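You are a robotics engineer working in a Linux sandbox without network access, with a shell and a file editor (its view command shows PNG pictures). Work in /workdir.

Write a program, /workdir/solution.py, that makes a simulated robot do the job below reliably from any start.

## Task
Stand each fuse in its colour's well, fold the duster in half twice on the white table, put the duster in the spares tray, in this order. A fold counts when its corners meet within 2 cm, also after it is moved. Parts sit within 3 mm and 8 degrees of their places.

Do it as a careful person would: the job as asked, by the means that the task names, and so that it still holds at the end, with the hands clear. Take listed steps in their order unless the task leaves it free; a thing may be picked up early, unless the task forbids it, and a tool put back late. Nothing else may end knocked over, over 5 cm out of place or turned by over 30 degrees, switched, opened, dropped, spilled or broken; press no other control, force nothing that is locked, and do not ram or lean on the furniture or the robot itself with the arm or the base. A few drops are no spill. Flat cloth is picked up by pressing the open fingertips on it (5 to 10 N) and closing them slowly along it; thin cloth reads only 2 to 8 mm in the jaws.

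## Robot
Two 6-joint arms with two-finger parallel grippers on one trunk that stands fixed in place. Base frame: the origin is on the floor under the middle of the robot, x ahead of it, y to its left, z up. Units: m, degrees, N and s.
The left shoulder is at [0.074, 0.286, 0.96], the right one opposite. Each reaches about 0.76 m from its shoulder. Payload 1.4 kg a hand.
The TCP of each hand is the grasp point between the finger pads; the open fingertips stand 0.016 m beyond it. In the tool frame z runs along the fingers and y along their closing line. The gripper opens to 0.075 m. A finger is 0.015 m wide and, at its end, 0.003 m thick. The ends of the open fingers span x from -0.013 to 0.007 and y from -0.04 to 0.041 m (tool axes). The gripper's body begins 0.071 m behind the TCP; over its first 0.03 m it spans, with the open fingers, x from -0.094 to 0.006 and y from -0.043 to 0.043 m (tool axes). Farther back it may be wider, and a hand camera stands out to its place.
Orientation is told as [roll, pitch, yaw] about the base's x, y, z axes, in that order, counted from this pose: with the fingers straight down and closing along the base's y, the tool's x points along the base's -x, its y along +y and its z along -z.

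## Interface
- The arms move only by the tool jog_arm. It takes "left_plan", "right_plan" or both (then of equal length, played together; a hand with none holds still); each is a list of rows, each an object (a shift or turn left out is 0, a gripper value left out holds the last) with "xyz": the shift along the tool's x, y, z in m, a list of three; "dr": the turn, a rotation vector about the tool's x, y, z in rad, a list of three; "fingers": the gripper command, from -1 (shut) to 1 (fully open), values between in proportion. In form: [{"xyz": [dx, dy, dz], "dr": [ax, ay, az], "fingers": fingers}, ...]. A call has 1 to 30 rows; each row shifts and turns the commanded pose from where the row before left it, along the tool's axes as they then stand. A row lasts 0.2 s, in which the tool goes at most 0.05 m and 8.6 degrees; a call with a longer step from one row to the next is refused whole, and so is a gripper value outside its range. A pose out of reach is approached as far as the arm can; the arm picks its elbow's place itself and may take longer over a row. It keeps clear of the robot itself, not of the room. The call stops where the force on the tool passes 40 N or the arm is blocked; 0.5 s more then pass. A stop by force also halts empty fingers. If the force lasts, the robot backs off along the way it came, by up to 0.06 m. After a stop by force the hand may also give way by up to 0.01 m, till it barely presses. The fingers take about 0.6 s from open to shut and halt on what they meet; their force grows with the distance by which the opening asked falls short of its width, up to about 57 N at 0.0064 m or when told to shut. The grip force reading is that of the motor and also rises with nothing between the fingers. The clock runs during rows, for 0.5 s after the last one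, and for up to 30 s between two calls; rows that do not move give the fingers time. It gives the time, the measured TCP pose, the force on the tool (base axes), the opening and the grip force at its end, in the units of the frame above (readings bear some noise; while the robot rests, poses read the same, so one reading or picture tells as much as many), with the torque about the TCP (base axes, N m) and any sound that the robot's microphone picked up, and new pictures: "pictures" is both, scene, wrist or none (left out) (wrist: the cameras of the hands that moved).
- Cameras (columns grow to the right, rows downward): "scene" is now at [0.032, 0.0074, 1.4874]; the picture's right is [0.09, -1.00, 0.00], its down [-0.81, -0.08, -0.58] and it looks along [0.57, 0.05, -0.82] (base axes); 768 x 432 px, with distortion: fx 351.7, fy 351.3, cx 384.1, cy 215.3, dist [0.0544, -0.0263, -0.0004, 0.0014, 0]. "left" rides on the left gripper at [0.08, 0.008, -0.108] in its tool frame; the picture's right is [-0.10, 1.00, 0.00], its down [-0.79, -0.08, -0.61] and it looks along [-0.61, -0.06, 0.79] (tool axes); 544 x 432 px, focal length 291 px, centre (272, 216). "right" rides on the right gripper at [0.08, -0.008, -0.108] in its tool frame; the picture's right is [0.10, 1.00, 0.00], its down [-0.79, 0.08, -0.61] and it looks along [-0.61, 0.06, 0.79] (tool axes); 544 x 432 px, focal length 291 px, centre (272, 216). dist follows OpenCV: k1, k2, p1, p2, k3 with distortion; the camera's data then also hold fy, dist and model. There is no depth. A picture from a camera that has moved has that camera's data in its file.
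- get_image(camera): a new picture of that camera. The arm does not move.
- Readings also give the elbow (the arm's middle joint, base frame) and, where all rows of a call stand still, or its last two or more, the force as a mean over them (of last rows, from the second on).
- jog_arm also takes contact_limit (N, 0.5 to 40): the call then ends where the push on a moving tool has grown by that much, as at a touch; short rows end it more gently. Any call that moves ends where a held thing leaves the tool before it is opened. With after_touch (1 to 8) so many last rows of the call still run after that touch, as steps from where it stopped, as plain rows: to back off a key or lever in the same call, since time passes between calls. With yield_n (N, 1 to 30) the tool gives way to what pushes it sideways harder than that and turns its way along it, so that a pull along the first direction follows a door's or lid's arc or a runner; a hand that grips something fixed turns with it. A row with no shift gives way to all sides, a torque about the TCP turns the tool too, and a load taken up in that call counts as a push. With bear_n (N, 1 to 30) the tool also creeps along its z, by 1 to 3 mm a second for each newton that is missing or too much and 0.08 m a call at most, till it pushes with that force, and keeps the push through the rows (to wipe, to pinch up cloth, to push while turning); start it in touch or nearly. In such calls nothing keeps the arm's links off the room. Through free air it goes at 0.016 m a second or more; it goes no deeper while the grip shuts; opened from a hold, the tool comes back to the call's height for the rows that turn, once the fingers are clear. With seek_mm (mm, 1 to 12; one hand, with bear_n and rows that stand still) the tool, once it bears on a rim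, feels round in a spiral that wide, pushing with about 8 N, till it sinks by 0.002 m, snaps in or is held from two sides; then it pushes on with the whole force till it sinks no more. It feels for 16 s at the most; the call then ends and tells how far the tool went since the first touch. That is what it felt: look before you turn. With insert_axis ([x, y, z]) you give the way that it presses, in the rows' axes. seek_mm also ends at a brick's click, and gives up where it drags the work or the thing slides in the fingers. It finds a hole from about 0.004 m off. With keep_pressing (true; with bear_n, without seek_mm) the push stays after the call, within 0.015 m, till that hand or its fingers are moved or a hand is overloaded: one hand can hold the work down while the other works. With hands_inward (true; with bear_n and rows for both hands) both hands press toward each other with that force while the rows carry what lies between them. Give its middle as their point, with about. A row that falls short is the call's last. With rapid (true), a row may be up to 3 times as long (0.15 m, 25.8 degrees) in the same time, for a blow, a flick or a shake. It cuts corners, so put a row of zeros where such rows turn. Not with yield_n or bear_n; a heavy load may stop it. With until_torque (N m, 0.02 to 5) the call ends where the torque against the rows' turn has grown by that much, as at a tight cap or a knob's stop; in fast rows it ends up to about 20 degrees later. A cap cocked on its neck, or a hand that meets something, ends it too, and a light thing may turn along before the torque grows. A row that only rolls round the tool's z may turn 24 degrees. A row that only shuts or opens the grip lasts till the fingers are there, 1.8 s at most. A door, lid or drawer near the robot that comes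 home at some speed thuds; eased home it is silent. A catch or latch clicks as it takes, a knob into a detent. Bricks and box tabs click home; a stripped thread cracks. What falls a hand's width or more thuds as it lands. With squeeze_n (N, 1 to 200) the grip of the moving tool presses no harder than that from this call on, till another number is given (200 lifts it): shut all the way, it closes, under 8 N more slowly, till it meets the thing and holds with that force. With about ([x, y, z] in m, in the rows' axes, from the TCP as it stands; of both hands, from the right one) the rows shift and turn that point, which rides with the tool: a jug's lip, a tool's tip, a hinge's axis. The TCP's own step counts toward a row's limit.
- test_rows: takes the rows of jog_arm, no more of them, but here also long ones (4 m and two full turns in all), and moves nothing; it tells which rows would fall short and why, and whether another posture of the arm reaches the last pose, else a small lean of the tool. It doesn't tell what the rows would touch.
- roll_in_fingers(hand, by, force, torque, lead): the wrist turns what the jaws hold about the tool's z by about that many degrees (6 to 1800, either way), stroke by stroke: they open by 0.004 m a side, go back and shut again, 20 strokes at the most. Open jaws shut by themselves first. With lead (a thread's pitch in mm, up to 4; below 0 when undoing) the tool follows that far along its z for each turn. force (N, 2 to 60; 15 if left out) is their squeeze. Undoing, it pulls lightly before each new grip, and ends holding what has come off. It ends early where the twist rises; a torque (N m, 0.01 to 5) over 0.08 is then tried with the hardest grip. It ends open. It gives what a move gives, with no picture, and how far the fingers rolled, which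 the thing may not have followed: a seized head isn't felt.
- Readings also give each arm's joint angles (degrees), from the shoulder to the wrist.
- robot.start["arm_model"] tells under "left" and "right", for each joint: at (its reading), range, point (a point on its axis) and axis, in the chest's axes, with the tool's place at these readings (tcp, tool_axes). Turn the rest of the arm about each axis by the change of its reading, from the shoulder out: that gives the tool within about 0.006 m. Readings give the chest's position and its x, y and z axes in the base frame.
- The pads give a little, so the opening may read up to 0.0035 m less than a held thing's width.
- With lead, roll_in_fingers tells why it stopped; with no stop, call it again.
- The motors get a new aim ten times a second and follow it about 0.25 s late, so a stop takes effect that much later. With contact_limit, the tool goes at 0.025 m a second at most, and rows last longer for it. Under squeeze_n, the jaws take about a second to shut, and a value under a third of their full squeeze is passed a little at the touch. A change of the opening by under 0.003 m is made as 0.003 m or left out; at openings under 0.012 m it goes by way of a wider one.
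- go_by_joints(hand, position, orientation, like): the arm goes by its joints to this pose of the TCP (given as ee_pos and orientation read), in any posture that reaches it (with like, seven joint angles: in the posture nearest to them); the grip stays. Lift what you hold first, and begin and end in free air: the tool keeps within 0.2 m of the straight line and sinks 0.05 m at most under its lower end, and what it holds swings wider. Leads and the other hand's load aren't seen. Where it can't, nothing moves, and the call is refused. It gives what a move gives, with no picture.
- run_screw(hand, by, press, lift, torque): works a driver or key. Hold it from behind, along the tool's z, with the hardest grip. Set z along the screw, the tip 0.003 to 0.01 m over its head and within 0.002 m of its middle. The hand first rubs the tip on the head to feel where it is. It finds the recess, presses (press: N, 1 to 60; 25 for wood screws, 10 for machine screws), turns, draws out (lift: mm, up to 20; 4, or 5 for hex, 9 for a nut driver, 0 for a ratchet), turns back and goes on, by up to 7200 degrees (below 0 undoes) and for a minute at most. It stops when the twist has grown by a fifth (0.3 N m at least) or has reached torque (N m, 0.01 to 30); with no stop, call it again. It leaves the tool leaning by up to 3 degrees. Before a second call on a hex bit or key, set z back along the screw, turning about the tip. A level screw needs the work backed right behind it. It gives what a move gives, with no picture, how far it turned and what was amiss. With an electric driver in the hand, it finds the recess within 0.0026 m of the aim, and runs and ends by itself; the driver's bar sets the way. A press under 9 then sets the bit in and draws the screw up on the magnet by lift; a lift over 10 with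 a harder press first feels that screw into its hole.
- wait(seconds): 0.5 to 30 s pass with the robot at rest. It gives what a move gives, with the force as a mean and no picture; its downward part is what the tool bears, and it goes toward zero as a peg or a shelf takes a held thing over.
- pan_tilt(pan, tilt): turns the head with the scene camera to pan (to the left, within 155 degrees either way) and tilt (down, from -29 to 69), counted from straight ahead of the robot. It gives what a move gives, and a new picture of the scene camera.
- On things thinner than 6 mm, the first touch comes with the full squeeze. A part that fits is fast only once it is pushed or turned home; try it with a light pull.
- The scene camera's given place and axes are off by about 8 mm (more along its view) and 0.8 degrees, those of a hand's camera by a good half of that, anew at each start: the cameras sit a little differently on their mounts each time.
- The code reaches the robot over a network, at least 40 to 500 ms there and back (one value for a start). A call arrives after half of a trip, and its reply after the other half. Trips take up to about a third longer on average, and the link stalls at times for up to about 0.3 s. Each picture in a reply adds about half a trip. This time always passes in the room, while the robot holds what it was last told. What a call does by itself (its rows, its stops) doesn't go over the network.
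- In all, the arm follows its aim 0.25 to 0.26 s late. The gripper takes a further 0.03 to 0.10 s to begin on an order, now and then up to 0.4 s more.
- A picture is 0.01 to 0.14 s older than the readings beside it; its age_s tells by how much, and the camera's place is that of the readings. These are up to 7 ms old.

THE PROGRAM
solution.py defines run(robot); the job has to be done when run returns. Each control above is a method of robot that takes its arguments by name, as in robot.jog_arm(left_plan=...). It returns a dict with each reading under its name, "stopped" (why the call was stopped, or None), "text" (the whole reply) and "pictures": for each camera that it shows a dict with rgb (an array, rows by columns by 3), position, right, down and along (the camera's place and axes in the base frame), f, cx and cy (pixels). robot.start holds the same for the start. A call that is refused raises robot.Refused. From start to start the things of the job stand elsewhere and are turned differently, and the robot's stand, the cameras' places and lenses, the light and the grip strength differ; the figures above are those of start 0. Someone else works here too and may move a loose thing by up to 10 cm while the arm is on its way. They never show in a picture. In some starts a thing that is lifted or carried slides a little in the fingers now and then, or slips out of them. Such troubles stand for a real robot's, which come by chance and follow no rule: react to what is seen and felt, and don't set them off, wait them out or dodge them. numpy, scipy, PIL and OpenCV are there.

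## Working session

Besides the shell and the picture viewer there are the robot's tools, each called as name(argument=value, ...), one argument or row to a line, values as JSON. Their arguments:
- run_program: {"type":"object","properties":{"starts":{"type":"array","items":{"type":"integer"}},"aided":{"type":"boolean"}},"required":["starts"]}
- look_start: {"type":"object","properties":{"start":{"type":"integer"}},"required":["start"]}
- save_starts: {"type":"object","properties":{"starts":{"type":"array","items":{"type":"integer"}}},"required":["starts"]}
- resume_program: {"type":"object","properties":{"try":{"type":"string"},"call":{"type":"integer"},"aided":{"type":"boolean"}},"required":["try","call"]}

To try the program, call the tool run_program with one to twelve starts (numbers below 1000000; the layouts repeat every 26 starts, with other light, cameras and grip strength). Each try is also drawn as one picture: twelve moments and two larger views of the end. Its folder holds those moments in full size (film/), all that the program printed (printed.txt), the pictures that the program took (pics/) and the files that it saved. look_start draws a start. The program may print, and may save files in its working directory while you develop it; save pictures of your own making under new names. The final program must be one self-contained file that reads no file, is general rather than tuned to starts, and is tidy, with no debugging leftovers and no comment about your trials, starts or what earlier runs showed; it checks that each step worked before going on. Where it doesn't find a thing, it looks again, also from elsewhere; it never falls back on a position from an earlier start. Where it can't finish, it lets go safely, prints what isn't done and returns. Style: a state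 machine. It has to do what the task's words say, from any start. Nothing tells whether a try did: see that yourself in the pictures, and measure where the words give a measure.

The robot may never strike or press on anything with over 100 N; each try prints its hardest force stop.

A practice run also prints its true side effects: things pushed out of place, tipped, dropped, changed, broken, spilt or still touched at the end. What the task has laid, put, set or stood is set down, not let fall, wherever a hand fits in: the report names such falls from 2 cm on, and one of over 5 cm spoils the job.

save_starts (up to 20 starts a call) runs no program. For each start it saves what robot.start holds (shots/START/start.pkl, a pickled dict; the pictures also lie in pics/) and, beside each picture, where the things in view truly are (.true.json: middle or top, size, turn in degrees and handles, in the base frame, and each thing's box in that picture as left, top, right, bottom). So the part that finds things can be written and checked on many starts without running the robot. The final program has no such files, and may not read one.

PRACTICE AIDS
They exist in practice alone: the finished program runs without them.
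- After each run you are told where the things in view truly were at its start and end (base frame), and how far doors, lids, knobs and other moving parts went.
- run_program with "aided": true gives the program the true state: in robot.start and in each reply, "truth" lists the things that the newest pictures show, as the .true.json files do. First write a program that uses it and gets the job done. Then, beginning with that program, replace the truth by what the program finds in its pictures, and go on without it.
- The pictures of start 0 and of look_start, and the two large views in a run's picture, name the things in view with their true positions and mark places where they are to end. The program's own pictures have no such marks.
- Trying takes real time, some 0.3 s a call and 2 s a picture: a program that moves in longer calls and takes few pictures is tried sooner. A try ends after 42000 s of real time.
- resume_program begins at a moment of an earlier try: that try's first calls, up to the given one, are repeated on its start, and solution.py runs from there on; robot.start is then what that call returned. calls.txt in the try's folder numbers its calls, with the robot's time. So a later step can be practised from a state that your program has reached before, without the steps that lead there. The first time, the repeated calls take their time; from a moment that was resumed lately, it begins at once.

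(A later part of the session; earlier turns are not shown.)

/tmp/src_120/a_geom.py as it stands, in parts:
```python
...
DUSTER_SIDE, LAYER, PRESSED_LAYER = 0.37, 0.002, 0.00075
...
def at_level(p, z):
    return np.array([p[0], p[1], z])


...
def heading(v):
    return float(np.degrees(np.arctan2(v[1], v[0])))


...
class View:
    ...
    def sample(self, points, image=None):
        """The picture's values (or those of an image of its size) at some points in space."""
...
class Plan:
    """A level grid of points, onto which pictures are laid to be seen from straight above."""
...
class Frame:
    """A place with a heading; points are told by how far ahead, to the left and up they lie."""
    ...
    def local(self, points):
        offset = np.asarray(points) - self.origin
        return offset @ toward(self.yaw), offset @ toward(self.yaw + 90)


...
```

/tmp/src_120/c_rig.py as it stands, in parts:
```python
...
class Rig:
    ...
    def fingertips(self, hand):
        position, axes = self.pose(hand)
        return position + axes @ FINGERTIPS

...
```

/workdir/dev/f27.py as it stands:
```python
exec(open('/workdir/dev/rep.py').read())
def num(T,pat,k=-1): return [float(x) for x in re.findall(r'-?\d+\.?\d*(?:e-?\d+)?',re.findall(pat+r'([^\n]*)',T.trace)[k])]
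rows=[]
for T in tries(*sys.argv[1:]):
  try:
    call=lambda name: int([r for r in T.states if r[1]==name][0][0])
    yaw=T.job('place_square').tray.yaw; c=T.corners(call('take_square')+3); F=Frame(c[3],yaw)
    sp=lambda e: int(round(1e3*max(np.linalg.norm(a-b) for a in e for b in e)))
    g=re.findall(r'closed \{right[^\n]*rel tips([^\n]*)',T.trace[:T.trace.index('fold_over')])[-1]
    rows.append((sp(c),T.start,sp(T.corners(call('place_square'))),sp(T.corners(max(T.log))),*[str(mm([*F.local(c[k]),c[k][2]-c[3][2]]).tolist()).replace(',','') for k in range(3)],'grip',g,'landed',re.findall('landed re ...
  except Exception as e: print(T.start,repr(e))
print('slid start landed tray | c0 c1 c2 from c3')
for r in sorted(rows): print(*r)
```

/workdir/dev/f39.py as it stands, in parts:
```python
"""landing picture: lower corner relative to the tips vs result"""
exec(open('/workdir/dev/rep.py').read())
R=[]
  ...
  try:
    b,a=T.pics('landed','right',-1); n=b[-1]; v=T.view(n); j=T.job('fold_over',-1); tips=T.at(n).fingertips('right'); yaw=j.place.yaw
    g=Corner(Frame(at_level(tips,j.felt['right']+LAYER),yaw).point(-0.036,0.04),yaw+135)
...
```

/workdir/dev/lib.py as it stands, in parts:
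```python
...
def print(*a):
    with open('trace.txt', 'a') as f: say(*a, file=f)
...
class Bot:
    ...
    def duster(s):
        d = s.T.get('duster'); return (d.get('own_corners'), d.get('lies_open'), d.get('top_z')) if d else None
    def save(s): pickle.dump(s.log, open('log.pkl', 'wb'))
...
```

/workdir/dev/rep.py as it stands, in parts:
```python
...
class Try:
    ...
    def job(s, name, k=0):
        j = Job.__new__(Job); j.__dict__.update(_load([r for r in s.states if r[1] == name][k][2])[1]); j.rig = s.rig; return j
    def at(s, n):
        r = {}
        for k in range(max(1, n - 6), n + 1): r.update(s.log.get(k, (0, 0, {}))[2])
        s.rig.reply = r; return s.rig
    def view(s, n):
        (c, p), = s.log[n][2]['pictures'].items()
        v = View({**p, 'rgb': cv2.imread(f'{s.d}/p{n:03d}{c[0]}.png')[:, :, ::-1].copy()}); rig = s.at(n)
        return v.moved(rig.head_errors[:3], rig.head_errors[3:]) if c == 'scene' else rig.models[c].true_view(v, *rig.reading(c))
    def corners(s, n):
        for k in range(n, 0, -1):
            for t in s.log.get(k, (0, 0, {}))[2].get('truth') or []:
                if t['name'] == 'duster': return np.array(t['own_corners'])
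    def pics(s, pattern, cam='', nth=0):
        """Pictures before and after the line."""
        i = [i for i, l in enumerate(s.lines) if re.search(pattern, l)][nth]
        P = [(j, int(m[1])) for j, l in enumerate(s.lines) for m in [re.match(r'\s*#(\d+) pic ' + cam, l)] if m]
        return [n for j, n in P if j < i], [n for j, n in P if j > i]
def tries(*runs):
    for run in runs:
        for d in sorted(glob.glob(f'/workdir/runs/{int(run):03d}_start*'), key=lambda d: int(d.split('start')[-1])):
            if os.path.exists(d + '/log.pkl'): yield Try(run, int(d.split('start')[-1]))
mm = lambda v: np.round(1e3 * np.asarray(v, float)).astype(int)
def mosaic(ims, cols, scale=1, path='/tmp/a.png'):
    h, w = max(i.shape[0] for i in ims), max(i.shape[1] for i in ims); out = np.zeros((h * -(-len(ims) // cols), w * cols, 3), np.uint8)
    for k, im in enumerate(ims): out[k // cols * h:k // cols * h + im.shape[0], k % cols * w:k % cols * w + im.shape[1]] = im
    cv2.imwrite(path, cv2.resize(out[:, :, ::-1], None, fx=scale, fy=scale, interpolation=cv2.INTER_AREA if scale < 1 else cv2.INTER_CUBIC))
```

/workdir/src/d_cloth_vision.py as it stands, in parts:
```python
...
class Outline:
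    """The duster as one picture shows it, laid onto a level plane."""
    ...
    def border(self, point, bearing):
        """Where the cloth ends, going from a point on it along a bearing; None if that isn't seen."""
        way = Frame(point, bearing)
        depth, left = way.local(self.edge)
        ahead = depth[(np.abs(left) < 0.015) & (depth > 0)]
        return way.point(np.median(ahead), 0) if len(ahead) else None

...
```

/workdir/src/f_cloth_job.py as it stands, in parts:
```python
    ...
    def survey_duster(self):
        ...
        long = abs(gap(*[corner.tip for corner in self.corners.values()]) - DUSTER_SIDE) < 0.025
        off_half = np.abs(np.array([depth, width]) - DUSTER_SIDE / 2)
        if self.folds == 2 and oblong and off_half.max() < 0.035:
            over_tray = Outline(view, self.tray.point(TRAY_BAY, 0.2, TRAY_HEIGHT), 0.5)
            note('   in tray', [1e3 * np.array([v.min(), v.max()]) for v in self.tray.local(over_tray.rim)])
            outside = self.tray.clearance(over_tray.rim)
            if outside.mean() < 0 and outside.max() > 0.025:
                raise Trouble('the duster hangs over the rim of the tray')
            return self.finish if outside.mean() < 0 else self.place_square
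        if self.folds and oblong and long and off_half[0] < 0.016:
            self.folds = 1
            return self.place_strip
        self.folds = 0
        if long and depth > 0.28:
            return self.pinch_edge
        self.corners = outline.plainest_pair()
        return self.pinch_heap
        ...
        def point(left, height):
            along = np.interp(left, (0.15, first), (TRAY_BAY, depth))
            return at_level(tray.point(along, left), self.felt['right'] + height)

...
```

run_program(
  starts=[2074,2065,2015,2036,2000,2077,2024,2030,2010,2054,2043,1461],
  aided=true,
)

```text
start 2074: the program ran to its end; ended at 499 s after 282 calls; force stops 0; side effects: none; picture: runs/128_start2074/film.png
truly, at the start (base frame, m): green spare fuse middle [0.308, -0.295, 0.769], turned -72.0 degrees; red spare fuse middle [0.418, -0.094, 0.769], turned -107.0 degrees; blue spare fuse middle [0.345, -0.399, 0.769], turned -73.0 degrees; yellow spare fuse middle [0.317, -0.187, 0.769], turned -72.0 degrees; white spare fuse middle [0.325, -0.34, 0.769], turned -91.0 degrees; duster middle [0.437, 0.219, 0.762], its own corners [[0.37, 0.3, 0.741], [0.363, 0.17, 0.768], [0.428, 0.116, 0.741], [0.533, 0.347, 0.741]], 29% lying open; white table top [0.515, 0.019, 0.74], turned -78.0 degrees; spares tray top [0.575, -0.275, 0.744], turned -78.0 degrees; spares tray middle [0.545, -0.281, 0.755], turned -78.0 degrees
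truly, at the end (base frame, m): green spare fuse middle [0.398, -0.208, 0.773], turned -72.0 degrees; red spare fuse middle [0.409, -0.258, 0.773], turned -107.0 degrees; blue spare fuse middle [0.42, -0.308, 0.773], turned -74.0 degrees; yellow spare fuse middle [0.432, -0.359, 0.773], turned -72.0 degrees; white spare fuse middle [0.442, -0.409, 0.773], turned -53.0 degrees; duster middle [0.576, -0.287, 0.749], its own corners [[0.488, -0.202, 0.747], [0.486, -0.203, 0.748], [0.484, -0.205, 0.752], [0.488, -0.202, 0.745]], 26% lying open; white table top [0.515, 0.019, 0.74], turned -78.0 degrees; spares tray top [0.575, -0.275, 0.744], turned -78.0 degrees; spares tray middle [0.545, -0.281, 0.755], turned -78.0 degrees
The job is done.

start 2065: the program ran to its end; ended at 579 s after 290 calls; force stops 0; side effects: none; picture: runs/128_start2065/film.png
truly, at the start (base frame, m): green spare fuse middle [0.34, -0.308, 0.769], turned -90.0 degrees; red spare fuse middle [0.375, -0.114, 0.769], turned -90.0 degrees; blue spare fuse middle [0.396, -0.472, 0.769], turned -76.0 degrees; yellow spare fuse middle [0.33, -0.229, 0.769], turned -88.0 degrees; white spare fuse middle [0.348, -0.383, 0.769], turned -77.0 degrees; duster middle [0.446, 0.207, 0.762], its own corners [[0.376, 0.285, 0.741], [0.373, 0.155, 0.768], [0.44, 0.104, 0.741], [0.538, 0.338, 0.741]], 29% lying open; white table top [0.529, 0.009, 0.74], turned -76.0 degrees; spares tray top [0.597, -0.283, 0.744], turned -76.0 degrees; spares tray middle [0.567, -0.291, 0.755], turned -76.0 degrees
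truly, at the end (base frame, m): green spare fuse middle [0.42, -0.222, 0.773], turned -90.0 degrees; red spare fuse middle [0.431, -0.272, 0.773], turned -91.0 degrees; blue spare fuse middle [0.444, -0.321, 0.773], turned -76.0 degrees; yellow spare fuse middle [0.457, -0.372, 0.773], turned -88.0 degrees; white spare fuse middle [0.468, -0.421, 0.773], turned -77.0 degrees; duster middle [0.598, -0.294, 0.748], its own corners [[0.519, -0.202, 0.747], [0.517, -0.201, 0.748], [0.517, -0.202, 0.75], [0.519, -0.202, 0.745]], 26% lying open; white table top [0.529, 0.009, 0.74], turned -76.0 degrees; spares tray top [0.597, -0.283, 0.744], turned -76.0 degrees; spares tray middle [0.567, -0.291, 0.755], turned -76.0 degrees
The job is done.

start 2015: the program ran to its end; ended at 619 s after 343 calls; force stops 0; side effects: none; picture: runs/128_start2015/film.png
truly, at the start (base frame, m): green spare fuse middle [0.347, -0.313, 0.769], turned -78.0 degrees; red spare fuse middle [0.381, -0.116, 0.769], turned -55.0 degrees; blue spare fuse middle [0.384, -0.422, 0.769], turned -68.0 degrees; yellow spare fuse middle [0.3, -0.123, 0.769], turned -52.0 degrees; white spare fuse middle [0.33, -0.269, 0.769], turned -44.0 degrees; duster middle [0.439, 0.206, 0.762], its own corners [[0.367, 0.283, 0.741], [0.368, 0.153, 0.768], [0.435, 0.103, 0.741], [0.528, 0.339, 0.741]], 29% lying open; white table top [0.527, 0.011, 0.74], turned -75.0 degrees; spares tray top [0.603, -0.28, 0.744], turned -75.0 degrees; spares tray middle [0.573, -0.288, 0.755], turned -75.0 degrees
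truly, at the end (base frame, m): green spare fuse middle [0.423, -0.223, 0.773], turned -49.0 degrees; red spare fuse middle [0.436, -0.272, 0.773], turned -43.0 degrees; blue spare fuse middle [0.451, -0.321, 0.773], turned -69.0 degrees; yellow spare fuse middle [0.465, -0.371, 0.773], turned -41.0 degrees; white spare fuse middle [0.477, -0.42, 0.773], turned -43.0 degrees; duster middle [0.6, -0.291, 0.749], its own corners [[0.527, -0.195, 0.747], [0.528, -0.189, 0.748], [0.525, -0.191, 0.75], [0.526, -0.192, 0.745]], 26% lying open; white table top [0.527, 0.011, 0.74], turned -75.0 degrees; spares tray top [0.603, -0.28, 0.744], turned -75.0 degrees; spares tray middle [0.573, -0.288, 0.755], turned -75.0 degrees
The job is done.

start 2036: the program ran to its end; ended at 602 s after 345 calls; force stops 0; side effects: none; picture: runs/128_start2036/film.png
truly, at the start (base frame, m): green spare fuse middle [0.317, -0.218, 0.769], turned -60.0 degrees; red spare fuse middle [0.285, -0.092, 0.769], turned -85.0 degrees; blue spare fuse middle [0.364, -0.336, 0.769], turned -61.0 degrees; yellow spare fuse middle [0.292, -0.138, 0.769], turned -83.0 degrees; white spare fuse middle [0.337, -0.283, 0.769], turned -91.0 degrees; duster middle [0.402, 0.316, 0.762], its own corners [[0.329, 0.391, 0.741], [0.331, 0.261, 0.768], [0.4, 0.212, 0.741], [0.488, 0.45, 0.741]], 29% lying open; white table top [0.493, 0.121, 0.74], turned -74.0 degrees; spares tray top [0.575, -0.167, 0.744], turned -74.0 degrees; spares tray middle [0.545, -0.176, 0.755], turned -74.0 degrees
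truly, at the end (base frame, m): green spare fuse middle [0.394, -0.113, 0.773], turned -60.0 degrees; red spare fuse middle [0.408, -0.164, 0.773], turned -125.0 degrees; blue spare fuse middle [0.423, -0.212, 0.773], turned -62.0 degrees; yellow spare fuse middle [0.438, -0.262, 0.773], turned -74.0 degrees; white spare fuse middle [0.451, -0.31, 0.773], turned -92.0 degrees; duster middle [0.573, -0.21, 0.752], its own corners [[0.51, -0.126, 0.747], [0.474, -0.148, 0.746], [0.478, -0.145, 0.754], [0.473, -0.135, 0.745]], 24% lying open; white table top [0.493, 0.121, 0.74], turned -74.0 degrees; spares tray top [0.575, -0.167, 0.744], turned -74.0 degrees; spares tray middle [0.545, -0.176, 0.755], turned -74.0 degrees
The job is done.

start 2000: the program ran to its end; ended at 527 s after 301 calls; force stops 0; side effects: none; picture: runs/128_start2000/film.png
truly, at the start (base frame, m): green spare fuse middle [0.336, -0.287, 0.769], turned -56.0 degrees; red spare fuse middle [0.423, -0.072, 0.769], turned -63.0 degrees; blue spare fuse middle [0.425, -0.457, 0.769], turned -111.0 degrees; yellow spare fuse middle [0.32, -0.238, 0.769], turned -75.0 degrees; white spare fuse middle [0.369, -0.385, 0.769], turned -67.0 degrees; duster middle [0.444, 0.236, 0.762], its own corners [[0.374, 0.314, 0.741], [0.372, 0.184, 0.768], [0.439, 0.132, 0.741], [0.535, 0.367, 0.741]], 29% lying open; white table top [0.529, 0.039, 0.74], turned -76.0 degrees; spares tray top [0.6, -0.253, 0.744], turned -76.0 degrees; spares tray middle [0.57, -0.261, 0.755], turned -76.0 degrees
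truly, at the end (base frame, m): green spare fuse middle [0.421, -0.194, 0.773], turned -16.0 degrees; red spare fuse middle [0.434, -0.243, 0.773], turned -63.0 degrees; blue spare fuse middle [0.447, -0.293, 0.773], turned -113.0 degrees; yellow spare fuse middle [0.459, -0.342, 0.773], turned -75.0 degrees; white spare fuse middle [0.472, -0.392, 0.773], turned -67.0 degrees; duster middle [0.6, -0.265, 0.749], its own corners [[0.512, -0.179, 0.747], [0.51, -0.184, 0.747], [0.508, -0.183, 0.749], [0.512, -0.183, 0.745]], 25% lying open; white table top [0.529, 0.039, 0.74], turned -76.0 degrees; spares tray top [0.6, -0.253, 0.744], turned -76.0 degrees; spares tray middle [0.57, -0.261, 0.755], turned -76.0 degrees
The job is done.

start 2077: the program ran to its end; ended at 609 s after 301 calls; force stops 0; side effects: none; picture: runs/128_start2077/film.png
truly, at the start (base frame, m): green spare fuse middle [0.413, -0.256, 0.769], turned -87.0 degrees; red spare fuse middle [0.463, -0.034, 0.769], turned -60.0 degrees; blue spare fuse middle [0.441, -0.379, 0.769], turned -74.0 degrees; yellow spare fuse middle [0.423, -0.125, 0.769], turned -63.0 degrees; white spare fuse middle [0.44, -0.297, 0.769], turned -100.0 degrees; duster middle [0.571, 0.246, 0.762], its own corners [[0.508, 0.33, 0.741], [0.493, 0.201, 0.768], [0.555, 0.144, 0.741], [0.674, 0.368, 0.741]], 29% lying open; white table top [0.636, 0.041, 0.74], turned -81.0 degrees; spares tray top [0.677, -0.256, 0.744], turned -81.0 degrees; spares tray middle [0.647, -0.26, 0.755], turned -81.0 degrees
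truly, at the end (base frame, m): green spare fuse middle [0.505, -0.179, 0.773], turned -88.0 degrees; red spare fuse middle [0.513, -0.229, 0.773], turned -61.0 degrees; blue spare fuse middle [0.521, -0.28, 0.773], turned -73.0 degrees; yellow spare fuse middle [0.529, -0.331, 0.773], turned -63.0 degrees; white spare fuse middle [0.537, -0.382, 0.773], turned -70.0 degrees; duster middle [0.674, -0.27, 0.75], its own corners [[0.599, -0.174, 0.746], [0.602, -0.171, 0.747], [0.602, -0.171, 0.756], [0.598, -0.177, 0.745]], 25% lying open; white table top [0.636, 0.041, 0.74], turned -81.0 degrees; spares tray top [0.677, -0.256, 0.744], turned -81.0 degrees; spares tray middle [0.647, -0.26, 0.755], turned -81.0 degrees
The job is done.

start 2024: the program ran to its end; ended at 548 s after 327 calls; force stops 0; side effects: none; picture: runs/128_start2024/film.png
truly, at the start (base frame, m): green spare fuse middle [0.356, -0.258, 0.769], turned -73.0 degrees; red spare fuse middle [0.36, -0.096, 0.769], turned -88.0 degrees; blue spare fuse middle [0.412, -0.395, 0.769], turned -78.0 degrees; yellow spare fuse middle [0.344, -0.151, 0.769], turned -85.0 degrees; white spare fuse middle [0.382, -0.335, 0.769], turned -79.0 degrees; duster middle [0.438, 0.271, 0.762], its own corners [[0.364, 0.345, 0.741], [0.368, 0.215, 0.768], [0.437, 0.167, 0.741], [0.523, 0.406, 0.741]], 29% lying open; white table top [0.531, 0.077, 0.74], turned -73.0 degrees; spares tray top [0.614, -0.211, 0.744], turned -73.0 degrees; spares tray middle [0.584, -0.22, 0.755], turned -73.0 degrees
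truly, at the end (base frame, m): green spare fuse middle [0.433, -0.158, 0.773], turned -63.0 degrees; red spare fuse middle [0.448, -0.208, 0.773], turned -88.0 degrees; blue spare fuse middle [0.463, -0.258, 0.773], turned -68.0 degrees; yellow spare fuse middle [0.477, -0.306, 0.773], turned -84.0 degrees; white spare fuse middle [0.493, -0.354, 0.773], turned -70.0 degrees; duster middle [0.612, -0.227, 0.748], its own corners [[0.531, -0.141, 0.747], [0.523, -0.139, 0.747], [0.521, -0.142, 0.748], [0.529, -0.138, 0.745]], 26% lying open; white table top [0.531, 0.077, 0.74], turned -73.0 degrees; spares tray top [0.614, -0.211, 0.744], turned -73.0 degrees; spares tray middle [0.584, -0.22, 0.755], turned -73.0 degrees
The job is done.

start 2030: the program ran to its end; ended at 663 s after 328 calls; force stops 0; side effects: none; picture: runs/128_start2030/film.png
truly, at the start (base frame, m): green spare fuse middle [0.388, -0.235, 0.769], turned -63.0 degrees; red spare fuse middle [0.471, -0.045, 0.769], turned -35.0 degrees; blue spare fuse middle [0.535, -0.426, 0.769], turned -95.0 degrees; yellow spare fuse middle [0.379, -0.176, 0.769], turned -88.0 degrees; white spare fuse middle [0.423, -0.347, 0.769], turned -59.0 degrees; duster middle [0.492, 0.272, 0.762], its own corners [[0.421, 0.349, 0.741], [0.42, 0.219, 0.768], [0.487, 0.169, 0.741], [0.581, 0.404, 0.741]], 29% lying open; white table top [0.579, 0.076, 0.74], turned -75.0 degrees; spares tray top [0.653, -0.215, 0.744], turned -75.0 degrees; spares tray middle [0.623, -0.223, 0.755], turned -75.0 degrees
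truly, at the end (base frame, m): green spare fuse middle [0.473, -0.157, 0.773], turned -64.0 degrees; red spare fuse middle [0.487, -0.207, 0.773], turned -35.0 degrees; blue spare fuse middle [0.501, -0.256, 0.773], turned -94.0 degrees; yellow spare fuse middle [0.513, -0.306, 0.773], turned -89.0 degrees; white spare fuse middle [0.526, -0.355, 0.773], turned -59.0 degrees; duster middle [0.654, -0.227, 0.749], its own corners [[0.574, -0.14, 0.747], [0.57, -0.133, 0.746], [0.569, -0.142, 0.757], [0.574, -0.137, 0.745]], 26% lying open; white table top [0.579, 0.076, 0.74], turned -75.0 degrees; spares tray top [0.653, -0.215, 0.744], turned -75.0 degrees; spares tray middle [0.623, -0.223, 0.755], turned -75.0 degrees
The job is done.

start 2010: the program ran to its end; ended at 601 s after 306 calls; force stops 0; side effects: none; picture: runs/128_start2010/film.png
truly, at the start (base frame, m): green spare fuse middle [0.317, -0.218, 0.769], turned -60.0 degrees; red spare fuse middle [0.285, -0.092, 0.769], turned -85.0 degrees; blue spare fuse middle [0.364, -0.336, 0.769], turned -61.0 degrees; yellow spare fuse middle [0.292, -0.139, 0.769], turned -83.0 degrees; white spare fuse middle [0.337, -0.283, 0.769], turned -91.0 degrees; duster middle [0.402, 0.316, 0.762], its own corners [[0.329, 0.391, 0.741], [0.331, 0.261, 0.768], [0.4, 0.212, 0.741], [0.488, 0.45, 0.741]], 29% lying open; white table top [0.493, 0.121, 0.74], turned -74.0 degrees; spares tray top [0.575, -0.167, 0.744], turned -74.0 degrees; spares tray middle [0.545, -0.176, 0.755], turned -74.0 degrees
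truly, at the end (base frame, m): green spare fuse middle [0.394, -0.115, 0.773], turned -60.0 degrees; red spare fuse middle [0.409, -0.163, 0.773], turned -135.0 degrees; blue spare fuse middle [0.422, -0.212, 0.773], turned -62.0 degrees; yellow spare fuse middle [0.437, -0.261, 0.773], turned -83.0 degrees; white spare fuse middle [0.452, -0.311, 0.773], turned -91.0 degrees; duster middle [0.571, -0.174, 0.748], its own corners [[0.471, -0.106, 0.747], [0.467, -0.108, 0.748], [0.466, -0.114, 0.756], [0.47, -0.105, 0.745]], 26% lying open; white table top [0.493, 0.121, 0.74], turned -74.0 degrees; spares tray top [0.575, -0.167, 0.744], turned -74.0 degrees; spares tray middle [0.545, -0.176, 0.755], turned -74.0 degrees
The job is done.

start 2054: the program ran to its end; ended at 566 s after 308 calls; force stops 0; side effects: none; picture: runs/128_start2054/film.png
truly, at the start (base frame, m): green spare fuse middle [0.397, -0.263, 0.769], turned -96.0 degrees; red spare fuse middle [0.496, -0.064, 0.769], turned -45.0 degrees; blue spare fuse middle [0.402, -0.377, 0.769], turned -85.0 degrees; yellow spare fuse middle [0.382, -0.162, 0.769], turned -106.0 degrees; white spare fuse middle [0.405, -0.336, 0.769], turned -78.0 degrees; duster middle [0.502, 0.25, 0.762], its own corners [[0.434, 0.33, 0.741], [0.428, 0.2, 0.768], [0.493, 0.147, 0.741], [0.597, 0.379, 0.741]], 29% lying open; white table top [0.581, 0.05, 0.74], turned -77.0 degrees; spares tray top [0.642, -0.243, 0.744], turned -77.0 degrees; spares tray middle [0.612, -0.25, 0.755], turned -77.0 degrees
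truly, at the end (base frame, m): green spare fuse middle [0.465, -0.178, 0.773], turned -96.0 degrees; red spare fuse middle [0.476, -0.228, 0.773], turned 5.0 degrees; blue spare fuse middle [0.488, -0.278, 0.773], turned -85.0 degrees; yellow spare fuse middle [0.499, -0.328, 0.773], turned -106.0 degrees; white spare fuse middle [0.51, -0.377, 0.773], turned -128.0 degrees; duster middle [0.64, -0.255, 0.749], its own corners [[0.564, -0.162, 0.746], [0.563, -0.16, 0.748], [0.562, -0.16, 0.75], [0.565, -0.161, 0.745]], 25% lying open; white table top [0.581, 0.05, 0.74], turned -77.0 degrees; spares tray top [0.642, -0.243, 0.744], turned -77.0 degrees; spares tray middle [0.612, -0.25, 0.755], turned -77.0 degrees
The job is done.

start 2043: the program ran to its end; ended at 578 s after 297 calls; force stops 0; side effects: none; picture: runs/128_start2043/film.png
truly, at the start (base frame, m): green spare fuse middle [0.32, -0.288, 0.769], turned -56.0 degrees; red spare fuse middle [0.3, -0.082, 0.769], turned -102.0 degrees; blue spare fuse middle [0.361, -0.422, 0.769], turned -104.0 degrees; yellow spare fuse middle [0.318, -0.231, 0.769], turned -62.0 degrees; white spare fuse middle [0.347, -0.367, 0.769], turned -88.0 degrees; duster middle [0.415, 0.23, 0.762], its own corners [[0.344, 0.307, 0.741], [0.344, 0.177, 0.768], [0.411, 0.127, 0.741], [0.504, 0.363, 0.741]], 29% lying open; white table top [0.503, 0.034, 0.74], turned -75.0 degrees; spares tray top [0.578, -0.256, 0.744], turned -75.0 degrees; spares tray middle [0.548, -0.264, 0.755], turned -75.0 degrees
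truly, at the end (base frame, m): green spare fuse middle [0.398, -0.199, 0.773], turned -56.0 degrees; red spare fuse middle [0.412, -0.248, 0.773], turned -103.0 degrees; blue spare fuse middle [0.425, -0.297, 0.773], turned -105.0 degrees; yellow spare fuse middle [0.438, -0.347, 0.773], turned -62.0 degrees; white spare fuse middle [0.452, -0.397, 0.773], turned -88.0 degrees; duster middle [0.574, -0.268, 0.75], its own corners [[0.498, -0.178, 0.747], [0.486, -0.181, 0.745], [0.483, -0.181, 0.752], [0.493, -0.182, 0.745]], 26% lying open; white table top [0.503, 0.034, 0.74], turned -75.0 degrees; spares tray top [0.578, -0.256, 0.744], turned -75.0 degrees; spares tray middle [0.548, -0.264, 0.755], turned -75.0 degrees
The job is done.

start 1461: the program ran to its end; ended at 581 s after 351 calls; force stops 0; side effects: none; picture: runs/128_start1461/film.png
truly, at the start (base frame, m): green spare fuse middle [0.278, -0.343, 0.769], turned -86.0 degrees; red spare fuse middle [0.401, -0.155, 0.769], turned -119.0 degrees; blue spare fuse middle [0.302, -0.462, 0.769], turned -82.0 degrees; yellow spare fuse middle [0.286, -0.249, 0.769], turned -69.0 degrees; white spare fuse middle [0.277, -0.414, 0.769], turned -82.0 degrees; duster middle [0.454, 0.16, 0.762], its own corners [[0.396, 0.248, 0.741], [0.374, 0.119, 0.768], [0.433, 0.059, 0.741], [0.563, 0.277, 0.741]], 29% lying open; white table top [0.508, -0.048, 0.74], turned -84.0 degrees; spares tray top [0.534, -0.346, 0.744], turned -84.0 degrees; spares tray middle [0.503, -0.35, 0.755], turned -84.0 degrees
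truly, at the end (base frame, m): green spare fuse middle [0.367, -0.26, 0.773], turned -118.0 degrees; red spare fuse middle [0.371, -0.312, 0.773], turned -119.0 degrees; blue spare fuse middle [0.377, -0.362, 0.773], turned -46.0 degrees; yellow spare fuse middle [0.383, -0.414, 0.773], turned -89.0 degrees; white spare fuse middle [0.387, -0.465, 0.773], turned -114.0 degrees; duster middle [0.532, -0.353, 0.748], its own corners [[0.442, -0.273, 0.747], [0.438, -0.275, 0.747], [0.438, -0.275, 0.749], [0.441, -0.272, 0.745]], 26% lying open; white table top [0.508, -0.048, 0.74], turned -84.0 degrees; spares tray top [0.534, -0.346, 0.744], turned -84.0 degrees; spares tray middle [0.504, -0.35, 0.755], turned -84.0 degrees
The job is done.
```

```bash
cd /workdir; R=$(ls runs | tail -1 | cut -c1-3); echo $R; python dev/f27.py $R | cut -c1-62; for d in runs/${R}_*; do echo -n "${d#*start}: "; cut -d' ' -f2 $d/states.txt | sort | uniq -c | awk '$1>5 || ($1>1 && $2 ~ /heap|spread|edge|half|strip|_end|square|drop/){printf "%s=%s ",$2,$1}'; grep -c "corner [a-z]* None" $d/trace.txt; done
```

```text
128
slid start landed tray | c0 c1 c2 from c3
6 2065 5 5 [0 4 2] [1 3 3] [1 3 5] grip  [[-11 -19 7] [-13 -23
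7 2015 8 6 [0 -1 2] [2 6 3] [-1 3 6] grip  [[-13 -36 7] [-15 -
7 2024 7 10 [2 -2 2] [-4 1 3] [-5 -2 4] grip  [[-2 -31 13] [-7
9 1461 9 6 [1 1 2] [-4 -5 3] [-5 -6 5] grip  [[-14 -24 10] [-2
10 2000 10 6 [0 4 2] [-1 -6 3] [-4 -3 5] grip  [[-8 -18 18] [-
11 2054 11 6 [-2 -1 2] [-4 -9 3] [-4 -4 5] grip  [[-4 -24 5] [
12 2077 13 13 [1 4 1] [4 8 1] [3 7 10] grip  [[-8 -17 17] [-10
16 2030 16 14 [-2 -3 1] [-3 6 0] [-6 -5 12] grip  [[0 -37 20] 
17 2043 16 16 [6 5 2] [-5 0 1] [-11 3 1] grip  [[-3 -35 11] [-
19 2010 21 15 [1 -4 5] [-4 -19 3] [-5 -15 4] grip  [[-19 -21 7
29 2074 36 9 [1 1 12] [-1 -22 19] [-3 -1 16] grip  [[-21 -9 5]
43 2036 49 42 [35 -1 4] [1 -27 7] [6 -19 14] grip  [[-29 -10 1
1461: aim_fuse=9 choose_fuse=6 insert_fuse=8 lay_half=4 survey_fuses=6 0
2000: aim_fuse=6 choose_fuse=6 insert_fuse=6 survey_fuses=6 0
2010: aim_fuse=6 choose_fuse=6 insert_fuse=6 survey_fuses=6 0
2015: aim_fuse=8 choose_fuse=6 insert_fuse=6 lay_half=4 survey_fuses=6 0
2024: aim_fuse=8 choose_fuse=6 insert_fuse=8 lay_half=2 survey_fuses=6 0
2030: aim_fuse=9 choose_fuse=6 insert_fuse=9 survey_fuses=6 0
2036: aim_fuse=6 choose_fuse=6 insert_fuse=6 lay_half=4 survey_fuses=6 1
2043: aim_fuse=7 choose_fuse=6 insert_fuse=7 survey_fuses=6 0
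2054: aim_fuse=7 choose_fuse=6 insert_fuse=7 survey_fuses=6 0
2065: choose_fuse=6 survey_fuses=6 0
2074: aim_fuse=6 choose_fuse=6 insert_fuse=6 survey_fuses=6 0
2077: aim_fuse=7 choose_fuse=6 insert_fuse=7 survey_fuses=6 0
```

```bash
cd /workdir; awk '/ pinch_edge/{f=1} / take_corners/{f=0} f' runs/128_start2036/trace.txt | grep -v "arrive\|pressed\|slid\|pic " | awk '/^TRUTH/{l=$0; next} {if(l && ($0 ~ /^#/ || $0 ~ /stroked|pinned/)) print l; l=""; print}' | sed 's/TRUTH //' | cut -c1-135 | head -80; python dev/f35.py 128 | tail -12
```

```text
#151 t=273 pinch_edge
  corner left ([262.4 393.9 736.6], [-3 -13 0], -3, 0.9361)
  corner right ([324.4 35.4 735.4], [-5 -9 0], 0, 0.8762)
   closed {left: (2, 0, [-9 5 -0]), right: (1.7, 0, [-3 -7 -0])}
#160 t=290 lift_edge
[[309 347 155] [362 24 163] [640 76 4] [560 421 3]] top 169 | 0-3 [-260 -29 152] 1-2 [-283 -3 159] 2-3 [19 -354 1] spread 472
#162 t=294 lay_half
taut 336 (1.7, 1.7)
#166 t=304 fold_back
laid [0.365 0.2329 0.7391] -1.397 0.3691 0.003036
  corner left ([359.5 412.9 740.1], [-21 -4 0], 0, 0.4733)
  corner right ([347.3 46.2 737.9], [-2 -2 0], 0, 0.9097)
   aimed {left: [388.1 379.3 762.8], right: [362.3 53.2 760.5]} 
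#174 t=316 check_crease
   crease left 0.1668
   crease scene 0.1712
#176 t=316 lay_half
taut 336 (1.7, 1.7)
#180 t=328 fold_back
laid [0.3515 0.2359 0.7391] -1.386 0.3721 0.00543
  corner left ([349 416.9 740.1], [-18 -3 0], 0, 0.6261)
  corner right ([330.4 48.1 737.9], [-5 -3 0], 0, 0.9693)
   aimed {left: [384.4 382.6 759.3], right: [346.3 57.2 763.1]} 
#188 t=340 check_crease
   crease left 0.1878
   crease scene 0.186
#190 t=340 lay_half
taut 337 (1.7, 1.7)
#194 t=352 fold_back
laid [0.35 0.2404 0.7391] -0.924 0.372 0.005612
  corner left ([344.6 422.4 740.1], [-20 -2 0], 0, 0.5637)
  corner right ([329.9 51.8 737.9], [-6 -4 0], 0, 0.9663)
   aimed {left: [385 388.1 760.9], right: [344.8 58.8 762.4]} 
#202 t=363 check_crease
   crease left 0.186
   crease scene 0.1815
#204 t=363 lay_half
taut 337 (1.7, 1.7)
#208 t=376 fold_back
laid [0.3455 0.2411 0.7391] 0 0.3705 0.003
  corner left None
  corner right ([329.7 51.9 737.9], [-4 -5 0], 0, 0.9739)
  corner left ([340.5 422.5 740.1], [-12 1 0], 0, 0.7717)
  corner right ([326.9 49.5 737.9], [-3 -2 0], 0, 0.9217)
   aimed {left: [387.6 389.7 760.1], right: [340.3 57.6 758.9]} 
#219 t=388 check_crease
   crease left 0.194
   crease scene 0.192
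[[384 406 6] [321 54 11] [323 44 1] [337 410 10]] top 20 | 0-3 [46 -12 -4] 1-2 [0 10 10] 2-3 [-77 -358 -9] spread 367
#223 t=392 survey_duster
survey [0.3231 0.0544 0.7391] -3.385 size 0.1881 0.3826 1.011
#226 t=399 place_strip
  corner left ([336.8 413.4 742.1], [-11 -15 0], 0, 0.8173)
  corner right ([314.9 51.3 739.9], [-9 -5 0], 0, 0.8307)
[[384 406 7] [321 54 11] [323 44 1] [337 410 10]] top 20 | 0-3 [44 -16 -3] 1-2 [1 10 10] 2-3 [-108 -350 -9] spread 367
   pinned 4 
[[356 416 5] [324 55 11] [326 45 1] [321 416 2]] top 19 | 0-3 [34 -9 3] 1-2 [1 10 10] 2-3 [-91 -360 -1] spread 372
   stroked 
[[317 482 5] [392 129 10] [399 121 1] [283 474 2]] top 20 | 0-3 [35 -1 3] 1-2 [-5 10 9] 2-3 [21 -371 -1] spread 372
#247 t=437 raise_end
  corner left ([558.8 177.5 746.1], [-0 6 0], 0, 0.8816)
  corner right ([386.4 124.9 741.9], [1 -0 0], 0, 0.5148)
   closed {left: (7, 8, [-1 -13 -0])}
[[ 128 1461  351    3   18  194  186  185  188   -7  369    1    1    5    2    0    8    3]
 [ 128 2000  342    0    0  176  181  176  181  -12  364   15    7    3    2    3    5    4]
 [ 128 2010  339    0    0  177  188  177  188  -11  370   18  -11   20    2   -5    5    2]
 [ 128 2015  339    3   18  191  184  139  187   -9  373   -1   -2    2    0   -2    6    4]
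 [ 128 2024  339    1    6  190  186  175  186   -7  372    0   -3    2    1   -3    4    4]
 [ 128 2030  333    0    0  177  187  177  187   -6  372   -2   -3    9   -2   -2    4    7]
 [ 128 2036  337    3   18  167  171  194  192  -12  366   47   -2   -4   35   -4   -2   10]
 [ 128 2043  348    0    0  175  183  175  183   -9  367   15    7    4    7    6    1    7]
 [ 128 2054  340    0    0  178  187  178  187   -6  371   -3    0    2   -2    0    5    8]
 [ 128 2065  337    0    0  178  184  178  184   -7  366   -1    3    9    0    2    6    5]
 [ 128 2074  340    0    0  179  183  179  183   -9  363    6    4   11    4    1    4    7]
 [ 128 2077  331    0    0  176  188  176  188   -9  368   10   -2   26    4   -1   -1   13]]
```

```bash
cd /workdir && cat > /tmp/q.py <<'EOF'
exec(open('/workdir/dev/rep.py').read())
ims=[]
T=Try(128,2036); b,a=T.pics(' place_strip','left'); sc=T.pics(' place_strip','scene')[0]
U=Try(128,2074); b2,a2=U.pics('landed','right',-1); c2=U.pics(' fold_over','right')[0]; s2=U.pics(' place_square','scene')[0]
for T,ns in ((T,sc[-3:]+b[-2:]+a[:3]),(U,c2[-5:-4]+c2[-1:]+b2[-1:]+a2[:1])):
    for n in ns:
        v=T.view(n); c=list(T.log[n][2]['pictures'])[0]
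        im=np.ascontiguousarray(v.sample(Plan([0.45,0.27,0.74],0.25,0.00116).points).astype(np.uint8) if c=='scene' else v.rgb)
        cv2.putText(im,f'{T.start} {n}{c[0]}',(5,25),0,0.9,(0,0,255),2); ims.append(im)
mosaic(ims,4,0.62)
EOF
python /tmp/q.py
```

```text
(no output)
```

View /tmp/a.png

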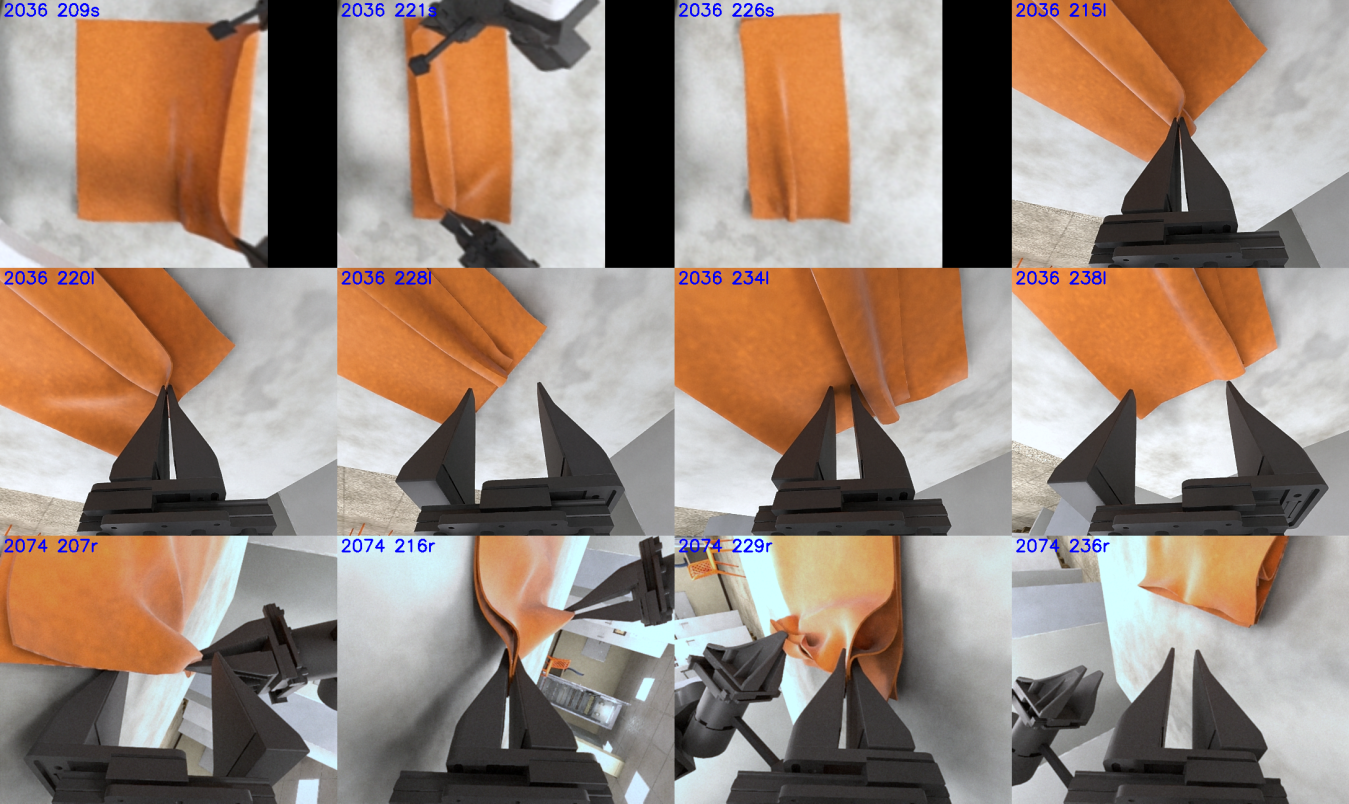

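```bash
cd /workdir && cat > dev/f41.py <<'EOF'
"""check_crease: lower length, overhang"""
exec(open('/workdir/dev/rep.py').read())
R=[]
def nums(s): return [float(x) for x in re.findall(r'-?\d+\.?\d*(?:e-?\d+)?',s)]
for T in tries(*sys.argv[1:]):
  idx=[i for i,l in enumerate(T.lines) if l.endswith(' check_crease')]
  for k,i in enumerate(idx):
   try:
    j=T.job('check_crease',k); yaw=j.duster.yaw; n=T.pics(' check_crease$','left',k)[1][0]
    prev=T.lines[max(q for q in range(i) if T.lines[q].endswith(' fold_back')):i]
    cs=[l for l in prev if 'corner left (' in l]; c=np.array(nums(cs[-1])[:3])/1e3
    tips=T.at(n).fingertips('left'); end=Frame(at_level(tips,j.felt['left']+LAYER),yaw); outer=end.point(0.09,-0.03)
    O=Outline(T.view(n),outer,0.16,0.001); far,near=[O.border(outer,yaw+by) for by in (0,180)]; F=Frame(c,yaw)
    loc=lambda p: mm(F.local(p)[0]) if p is not None else 999
    after=T.lines[i+1:]; w=nums([l for l in after if 'crease scene' in l][0])[0]
    nxt=[l for l in after if re.match(r'#\d+ t=',l)]; last=nxt[0].endswith('survey_duster')
    C=T.corners(n); held=[*mm(Frame(C[3],yaw).local(C[0])),mm(C[0][2]-.74)]
    res=[99,99]
    if last:
        for q,name in enumerate((' place_strip',' take_corners')):
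            m=[l for l in nxt if l.endswith(name)]
            if m: E=T.corners(int(nums(m[0])[0])); res[q]=mm(Frame(E[3],heading(E[3]-E[2])-90).local(E[0])[0])
    R.append([int(T.run),T.start,k,mm(j.span),mm(sum(j.refolds)),loc(tips),loc(near),loc(far),mm(w),*held,*res])
   except Exception as e: pass
R=np.array(R); np.save('/tmp/f41.npy',R); np.set_printoptions(linewidth=200,suppress=True,threshold=100000)
print('run start k span add | tips near far scene | held xyz | released slid',len(R)); print(np.percentile(R[R[:,-2]<99],[0,5,25,50,75,95,100],axis=0).round().astype(int))
multi={(r[0],r[1]) for r in R if r[2]>0}
print(np.array([r for r in R if (r[0],r[1]) in multi or 10<abs(r[-1])<99]))
EOF
python dev/f41.py $(seq 78 128)
```

```text
run start k span add | tips near far scene | held xyz | released slid 211
[[  80 1061    0  331    0   22  -28  152  175  -27  -54    7  -25  -26]
 [  80 1098    0  333    0   24  -12  163  182   28  -25   24   -5   -5]
 [  83 1248    0  337    0   28   -9  167  185   35  -18   39   -2   -2]
 [ 117 1293    0  341    0   30   -6  172  186   38  -14   41    1    3]
 [ 120 1357    1  345    6   33   -3  176  188   43  -10   43   10   99]
 [ 128 2024    3  350   18   45   24  181  191   50   -5   49   23   99]
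 [ 128 2077    3  362   21   48   70  194  195   57   19   56   47   99]]
[[  80 1075    0  334    0   27   -7  191  192   33  -14   40   99   99]
 [  80 1075    1  335    7   35   -6  189  191   42  -11   41   99   99]
 [  80 1075    2  335   14   42   -6  175  189   49  -10   40   -1   -2]
 [  80 1080    0  351    0   22   -5  184  191   27  -10   41  -10  -11]
 [  80 1098    0  347    0   25   -9  169  185   27   -4   43   -9  -21]
 [  80 1110    0  346    0   25   -5  191  191   32  -11   42   99   99]
 [  80 1110    1  344    7   32   -5  176  189   39  -14   40    0    0]
 [  80 1122    0  344    0   25  -38  158  203   69   -3   41   99   99]
 [  80 1122    1  344    0   25   -3  187  188   32   -7   40   99   99]
 [  80 1122    2  345    7   32   -3  179  190   40   -9   40   -1   -2]
 [  80 1126    0  345    0   25  -15  163  184   37  -18   25   23   16]
 [  81 1144    0  341    0   27  -11  163  186   34   -5   41   11   12]
 [  81 1150    0  348    0   25   -4  188  190   30  -10   43   99   99]
 [  81 1150    1  349    7   31   24  171  188   38  -10   40   -3   -2]
 [  81 1166    0  346    0   25   -5  186  188   24  -20   27   99   99]
 [  81 1166    1  347    7   30   -5  187  189   29  -20   23   99   99]
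 [  81 1166    2  347   14   38   -5  173  188   38  -19   23   -2   -4]
 [  81 1191    0  350    0   23   -5  181  177   29  -10   40   99   99]
 [  81 1191    1  350    7   30   -4  190  182   34   -8   40   99   99]
 [  81 1191    2  351   14   36   -4  196  186   41   -9   39   99   99]
 [  81 1191    3  351   21   42   -4  191  186   47   -9   38   -2   -2]
 [  82 1202    0  344    0   25   -3  163  172   30  -16   43   99   99]
 [  82 1202    1  347    0   23   13  184  183   27  -14   41  -22  -24]
 [  82 1207    0  339    0   27  -10  183  188   38  -14   40   99   99]
 [  82 1207    1  339    7   34   -8  189  190   44  -16   40   99   99]
 [  82 1207    2  339   14   42   -8  173  188   53  -15   41   -1   -1]
 [  82 1225    0  333    0   30   45  170  186   28  -19   49   15   14]
 [  82 1227    0  358    0   22   -4  174  176   28   -9   26   99   99]
 [  82 1227    1  360    0   21   -3  175  174   26  -11   22   99   99]
 [  82 1227    2  360    0   24    0  170  173   27  -12   26   99   99]
 [  82 1227    3  362    0   23   -2  174  175   28  -10   25   -2  -17]
 [  83 1249    0  336    0   31   -8  170  189   43  -13   41   19   12]
 [  83 1253    0  345    0   29  -37  157  204   64   -6   46   99   99]
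 [  83 1253    1  345    0   30  -19  180  197   45  -11   47   99   99]
 [  83 1253    2  346    6   34  -12  181  195   40  -13   49    3    2]
 [  83 1254    0  349    0   25  -42  151  202   74   -7   42   99   99]
 [  83 1254    1  349    0   25   -4  172  186   36   -8   41   -4   -4]
 [  83 1255    0  339    0   31   -2  194  192   39  -15   41   99   99]
 [  83 1255    1  338    6   36   -4  189  189   46  -13   42   99   99]
 [  83 1255    2  339   12   43   -2  190  189   52  -14   38   99   99]
 [  83 1255    3  340   18   47   -1  189  189   55  -12   41   -2   -3]
 [  83 1258    0  334    0   31   -9  168  186   40  -17   40   20   11]
 [  99 1261    0  338    0   29   -9  183  191   33  -18   41   99   99]
 [  99 1261    1  339    6   35   -9  188  191   39  -16   40   99   99]
 [  99 1261    2  339   12   43   -9  185  189   47  -16   42   99   99]
 [  99 1261    3  340   18   48   -7  177  191   52  -14   39    1    0]
 [  99 1262    0  338    0   31   -6  185  188   38  -11   41   99   99]
 [  99 1262    1  339    6   36   -5  180  187   44  -11   39   -6   -6]
 [  99 1263    0  337    0   30   -6  182  184   33  -19   42   99   99]
 [  99 1263    1  338    6   37   -5  173  185   42  -17   39   22   16]
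 [  99 1265    0  350    0   27  -22  169  185  -12   27   11   99   99]
 [  99 1265    1  349    6   33  -28  152  186  -27   19    7    2    5]
 [  99 1271    0  335    0   31   -5  163  174   38  -19   44   99   99]
 [  99 1271    1  335    6   38  -10  167  188   45  -19   47    8    7]
 [ 116 1275    0  340    0   29   -5  188  192   33  -12   42   99   99]
 [ 116 1275    1  339    6   36   -6  174  191   43   -9   40   -2   -1]
 [ 116 1277    0  334    0   31  -11  185  192   42   -9   44   99   99]
 [ 116 1277    1  335    6   37   -8  178  190   46   -8   41   -1   -2]
 [ 116 1284    0  335    0   32   -4  193  189   39  -19   40   99   99]
 [ 116 1284    1  335    6   37   -5  175  186   45  -14   38   -2   -2]
 [ 116 1286    0  337    0   31   -4  183  182   30  -23   24   99   99]
 [ 116 1286    1  336    6   36   -5  173  187   35  -22   24    9    3]
 [ 116 1288    0  338    0   30   -6  170  180   28  -14   40  -25  -26]
 [ 116 1289    0  340    0   30   -6  184  186   30  -23   25   99   99]
 [ 116 1289    1  339    6   34   -5  188  186   34  -23   23   99   99]
 [ 116 1289    2  341   12   41   -3  192  188   38  -23   23   99   99]
 [ 116 1289    3  341   18   47   -2  194  189   43  -22   22   -6   -6]
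 [ 116 1291    0  342    0   28   -8  179  187   33  -16   42   99   99]
 [ 116 1291    1  341    6   36   -8  187  193   41  -15   41   99   99]
 [ 116 1291    2  341   12   40   -9  177  190   46  -16   39   -5   -5]
 [ 117 1344    0  348    0   28   -6  190  187   32   -7   40   99   99]
 [ 117 1344    1  347    6   34   -6  175  186   37   -4   41   -5   99]
 [ 117 1345    0  345    0   28  -38  160  206   69   -5   36   99   99]
 [ 117 1345    1  345    0   27   -2  177  189   32   -7   35   -1   99]
 [ 118 1329    0  345    0   28   -4  190  189   37  -14   42   99   99]
 [ 118 1329    1  345    6   35   -6  174  186   47  -14   41    1   99]
 [ 118 1330    0  345    0   27   -2  194  189   27   -6   40   99   99]
 [ 118 1330    1  346    6   32   -2  196  190   31   -6   40   99   99]
 [ 118 1330    2  346   12   41   -3  179  188   41   -7   40   -3   99]
 [ 118 1334    0  333    0   30   -2  186  189   33  -29   26   99   99]
 [ 118 1334    1  334    6   38   -4  171  186   42  -28   23   31   99]
 [ 118 1357    0  358    0   27  -14  149  172    3  -21   31   99   99]
 [ 118 1357    1  360    6   34  -11  155  173    6  -21   36   99   99]
 [ 118 1357    2  362   12   39   -9  159  172   40  -50   61   99   99]
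 [ 118 1357    3  361   18   45   -8  165  175   48  -54   56   -3   99]
 [ 119 1305    0  344    0   29   -4  189  188   37  -10   40   99   99]
 [ 119 1305    1  345    6   34   -3  178  188   40  -11   42    0   99]
 [ 119 1330    0  342    0   28   -3  192  188   38  -17   42   99   99]
 [ 119 1330    1  344    6   34   -2  194  189   44  -16   40   99   99]
 [ 119 1330    2  345   12   40   -2  178  189   51  -15   39    0   99]
 [ 119 1344    0  338    0   31   -7  188  189   38  -18   40   99   99]
 [ 119 1344    1  337    6   35   -4  188  188   43  -15   39   99   99]
 [ 119 1344    2  341   12   43   -7  176  188   49  -15   40    1   99]
 [ 119 1357    0  344    0   29   -3  185  188   39  -17   43   99   99]
 [ 119 1357    1  345    6   35   -4  175  190   45  -18   42    1   99]
 [ 120 1287    0  341    0   28   40  165  187   45  -20   40   23   21]
 [ 120 1352    0  338    0   30   -5  170  172   38  -24   42   99   99]
 [ 120 1352    1  341    6   36   70  169  182   47  -23   45   36   38]
 [ 120 1368    0  335    0   32   -7  186  189   43  -22   43   99   99]
 [ 120 1368    1  340    6   38   -5  181  187   49  -15   44   99   99]
 [ 120 1368    2  339   12   42   -5  175  188   54  -15   40    3    3]
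 [ 122 1462    0  352    0   27   -5  189  189   30  -12   44   99   99]
 [ 122 1462    1  354    6   31   -5  191  189   35  -13   41   99   99]
 [ 122 1462    2  355   12   37   -4  187  188   40  -12   38   99   99]
 [ 122 1462    3  355   18   45   -4  177  188   49  -12   39    0    0]
 [ 128 1461    0  350    0   27   -4  191  186   31  -12   44   99   99]
 [ 128 1461    1  351    6   32   -3  194  188   36  -12   41   99   99]
 [ 128 1461    2  352   12   37   -3  183  186   41  -12   39   99   99]
 [ 128 1461    3  351   18   46   -3  182  188   50  -11   39    1    2]
 [ 128 2015    0  339    0   29   -5  186  184   33  -18   41   99   99]
 [ 128 2015    1  340    6   35   -4  193  189   39  -16   39   99   99]
 [ 128 2015    2  339   12   41   -5  188  188   46  -16   38   99   99]
 [ 128 2015    3  339   18   47   38  177  187   52  -17   39   -1    0]
 [ 128 2024    0  338    0   29   -5  185  186   30  -26   25   99   99]
 [ 128 2024    1  339    6   35   -3  172  186   36  -22   22    0    1]
 [ 128 2036    0  336    0   29    0  166  171   33  -22   26   99   99]
 [ 128 2036    1  336    6   36   -6  182  186   44  -21   23   99   99]
 [ 128 2036    2  337   12   41   -3  183  182   44  -23   24   99   99]
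 [ 128 2036    3  337   18   47  -10  184  192   57  -20   24   47   35]]
```

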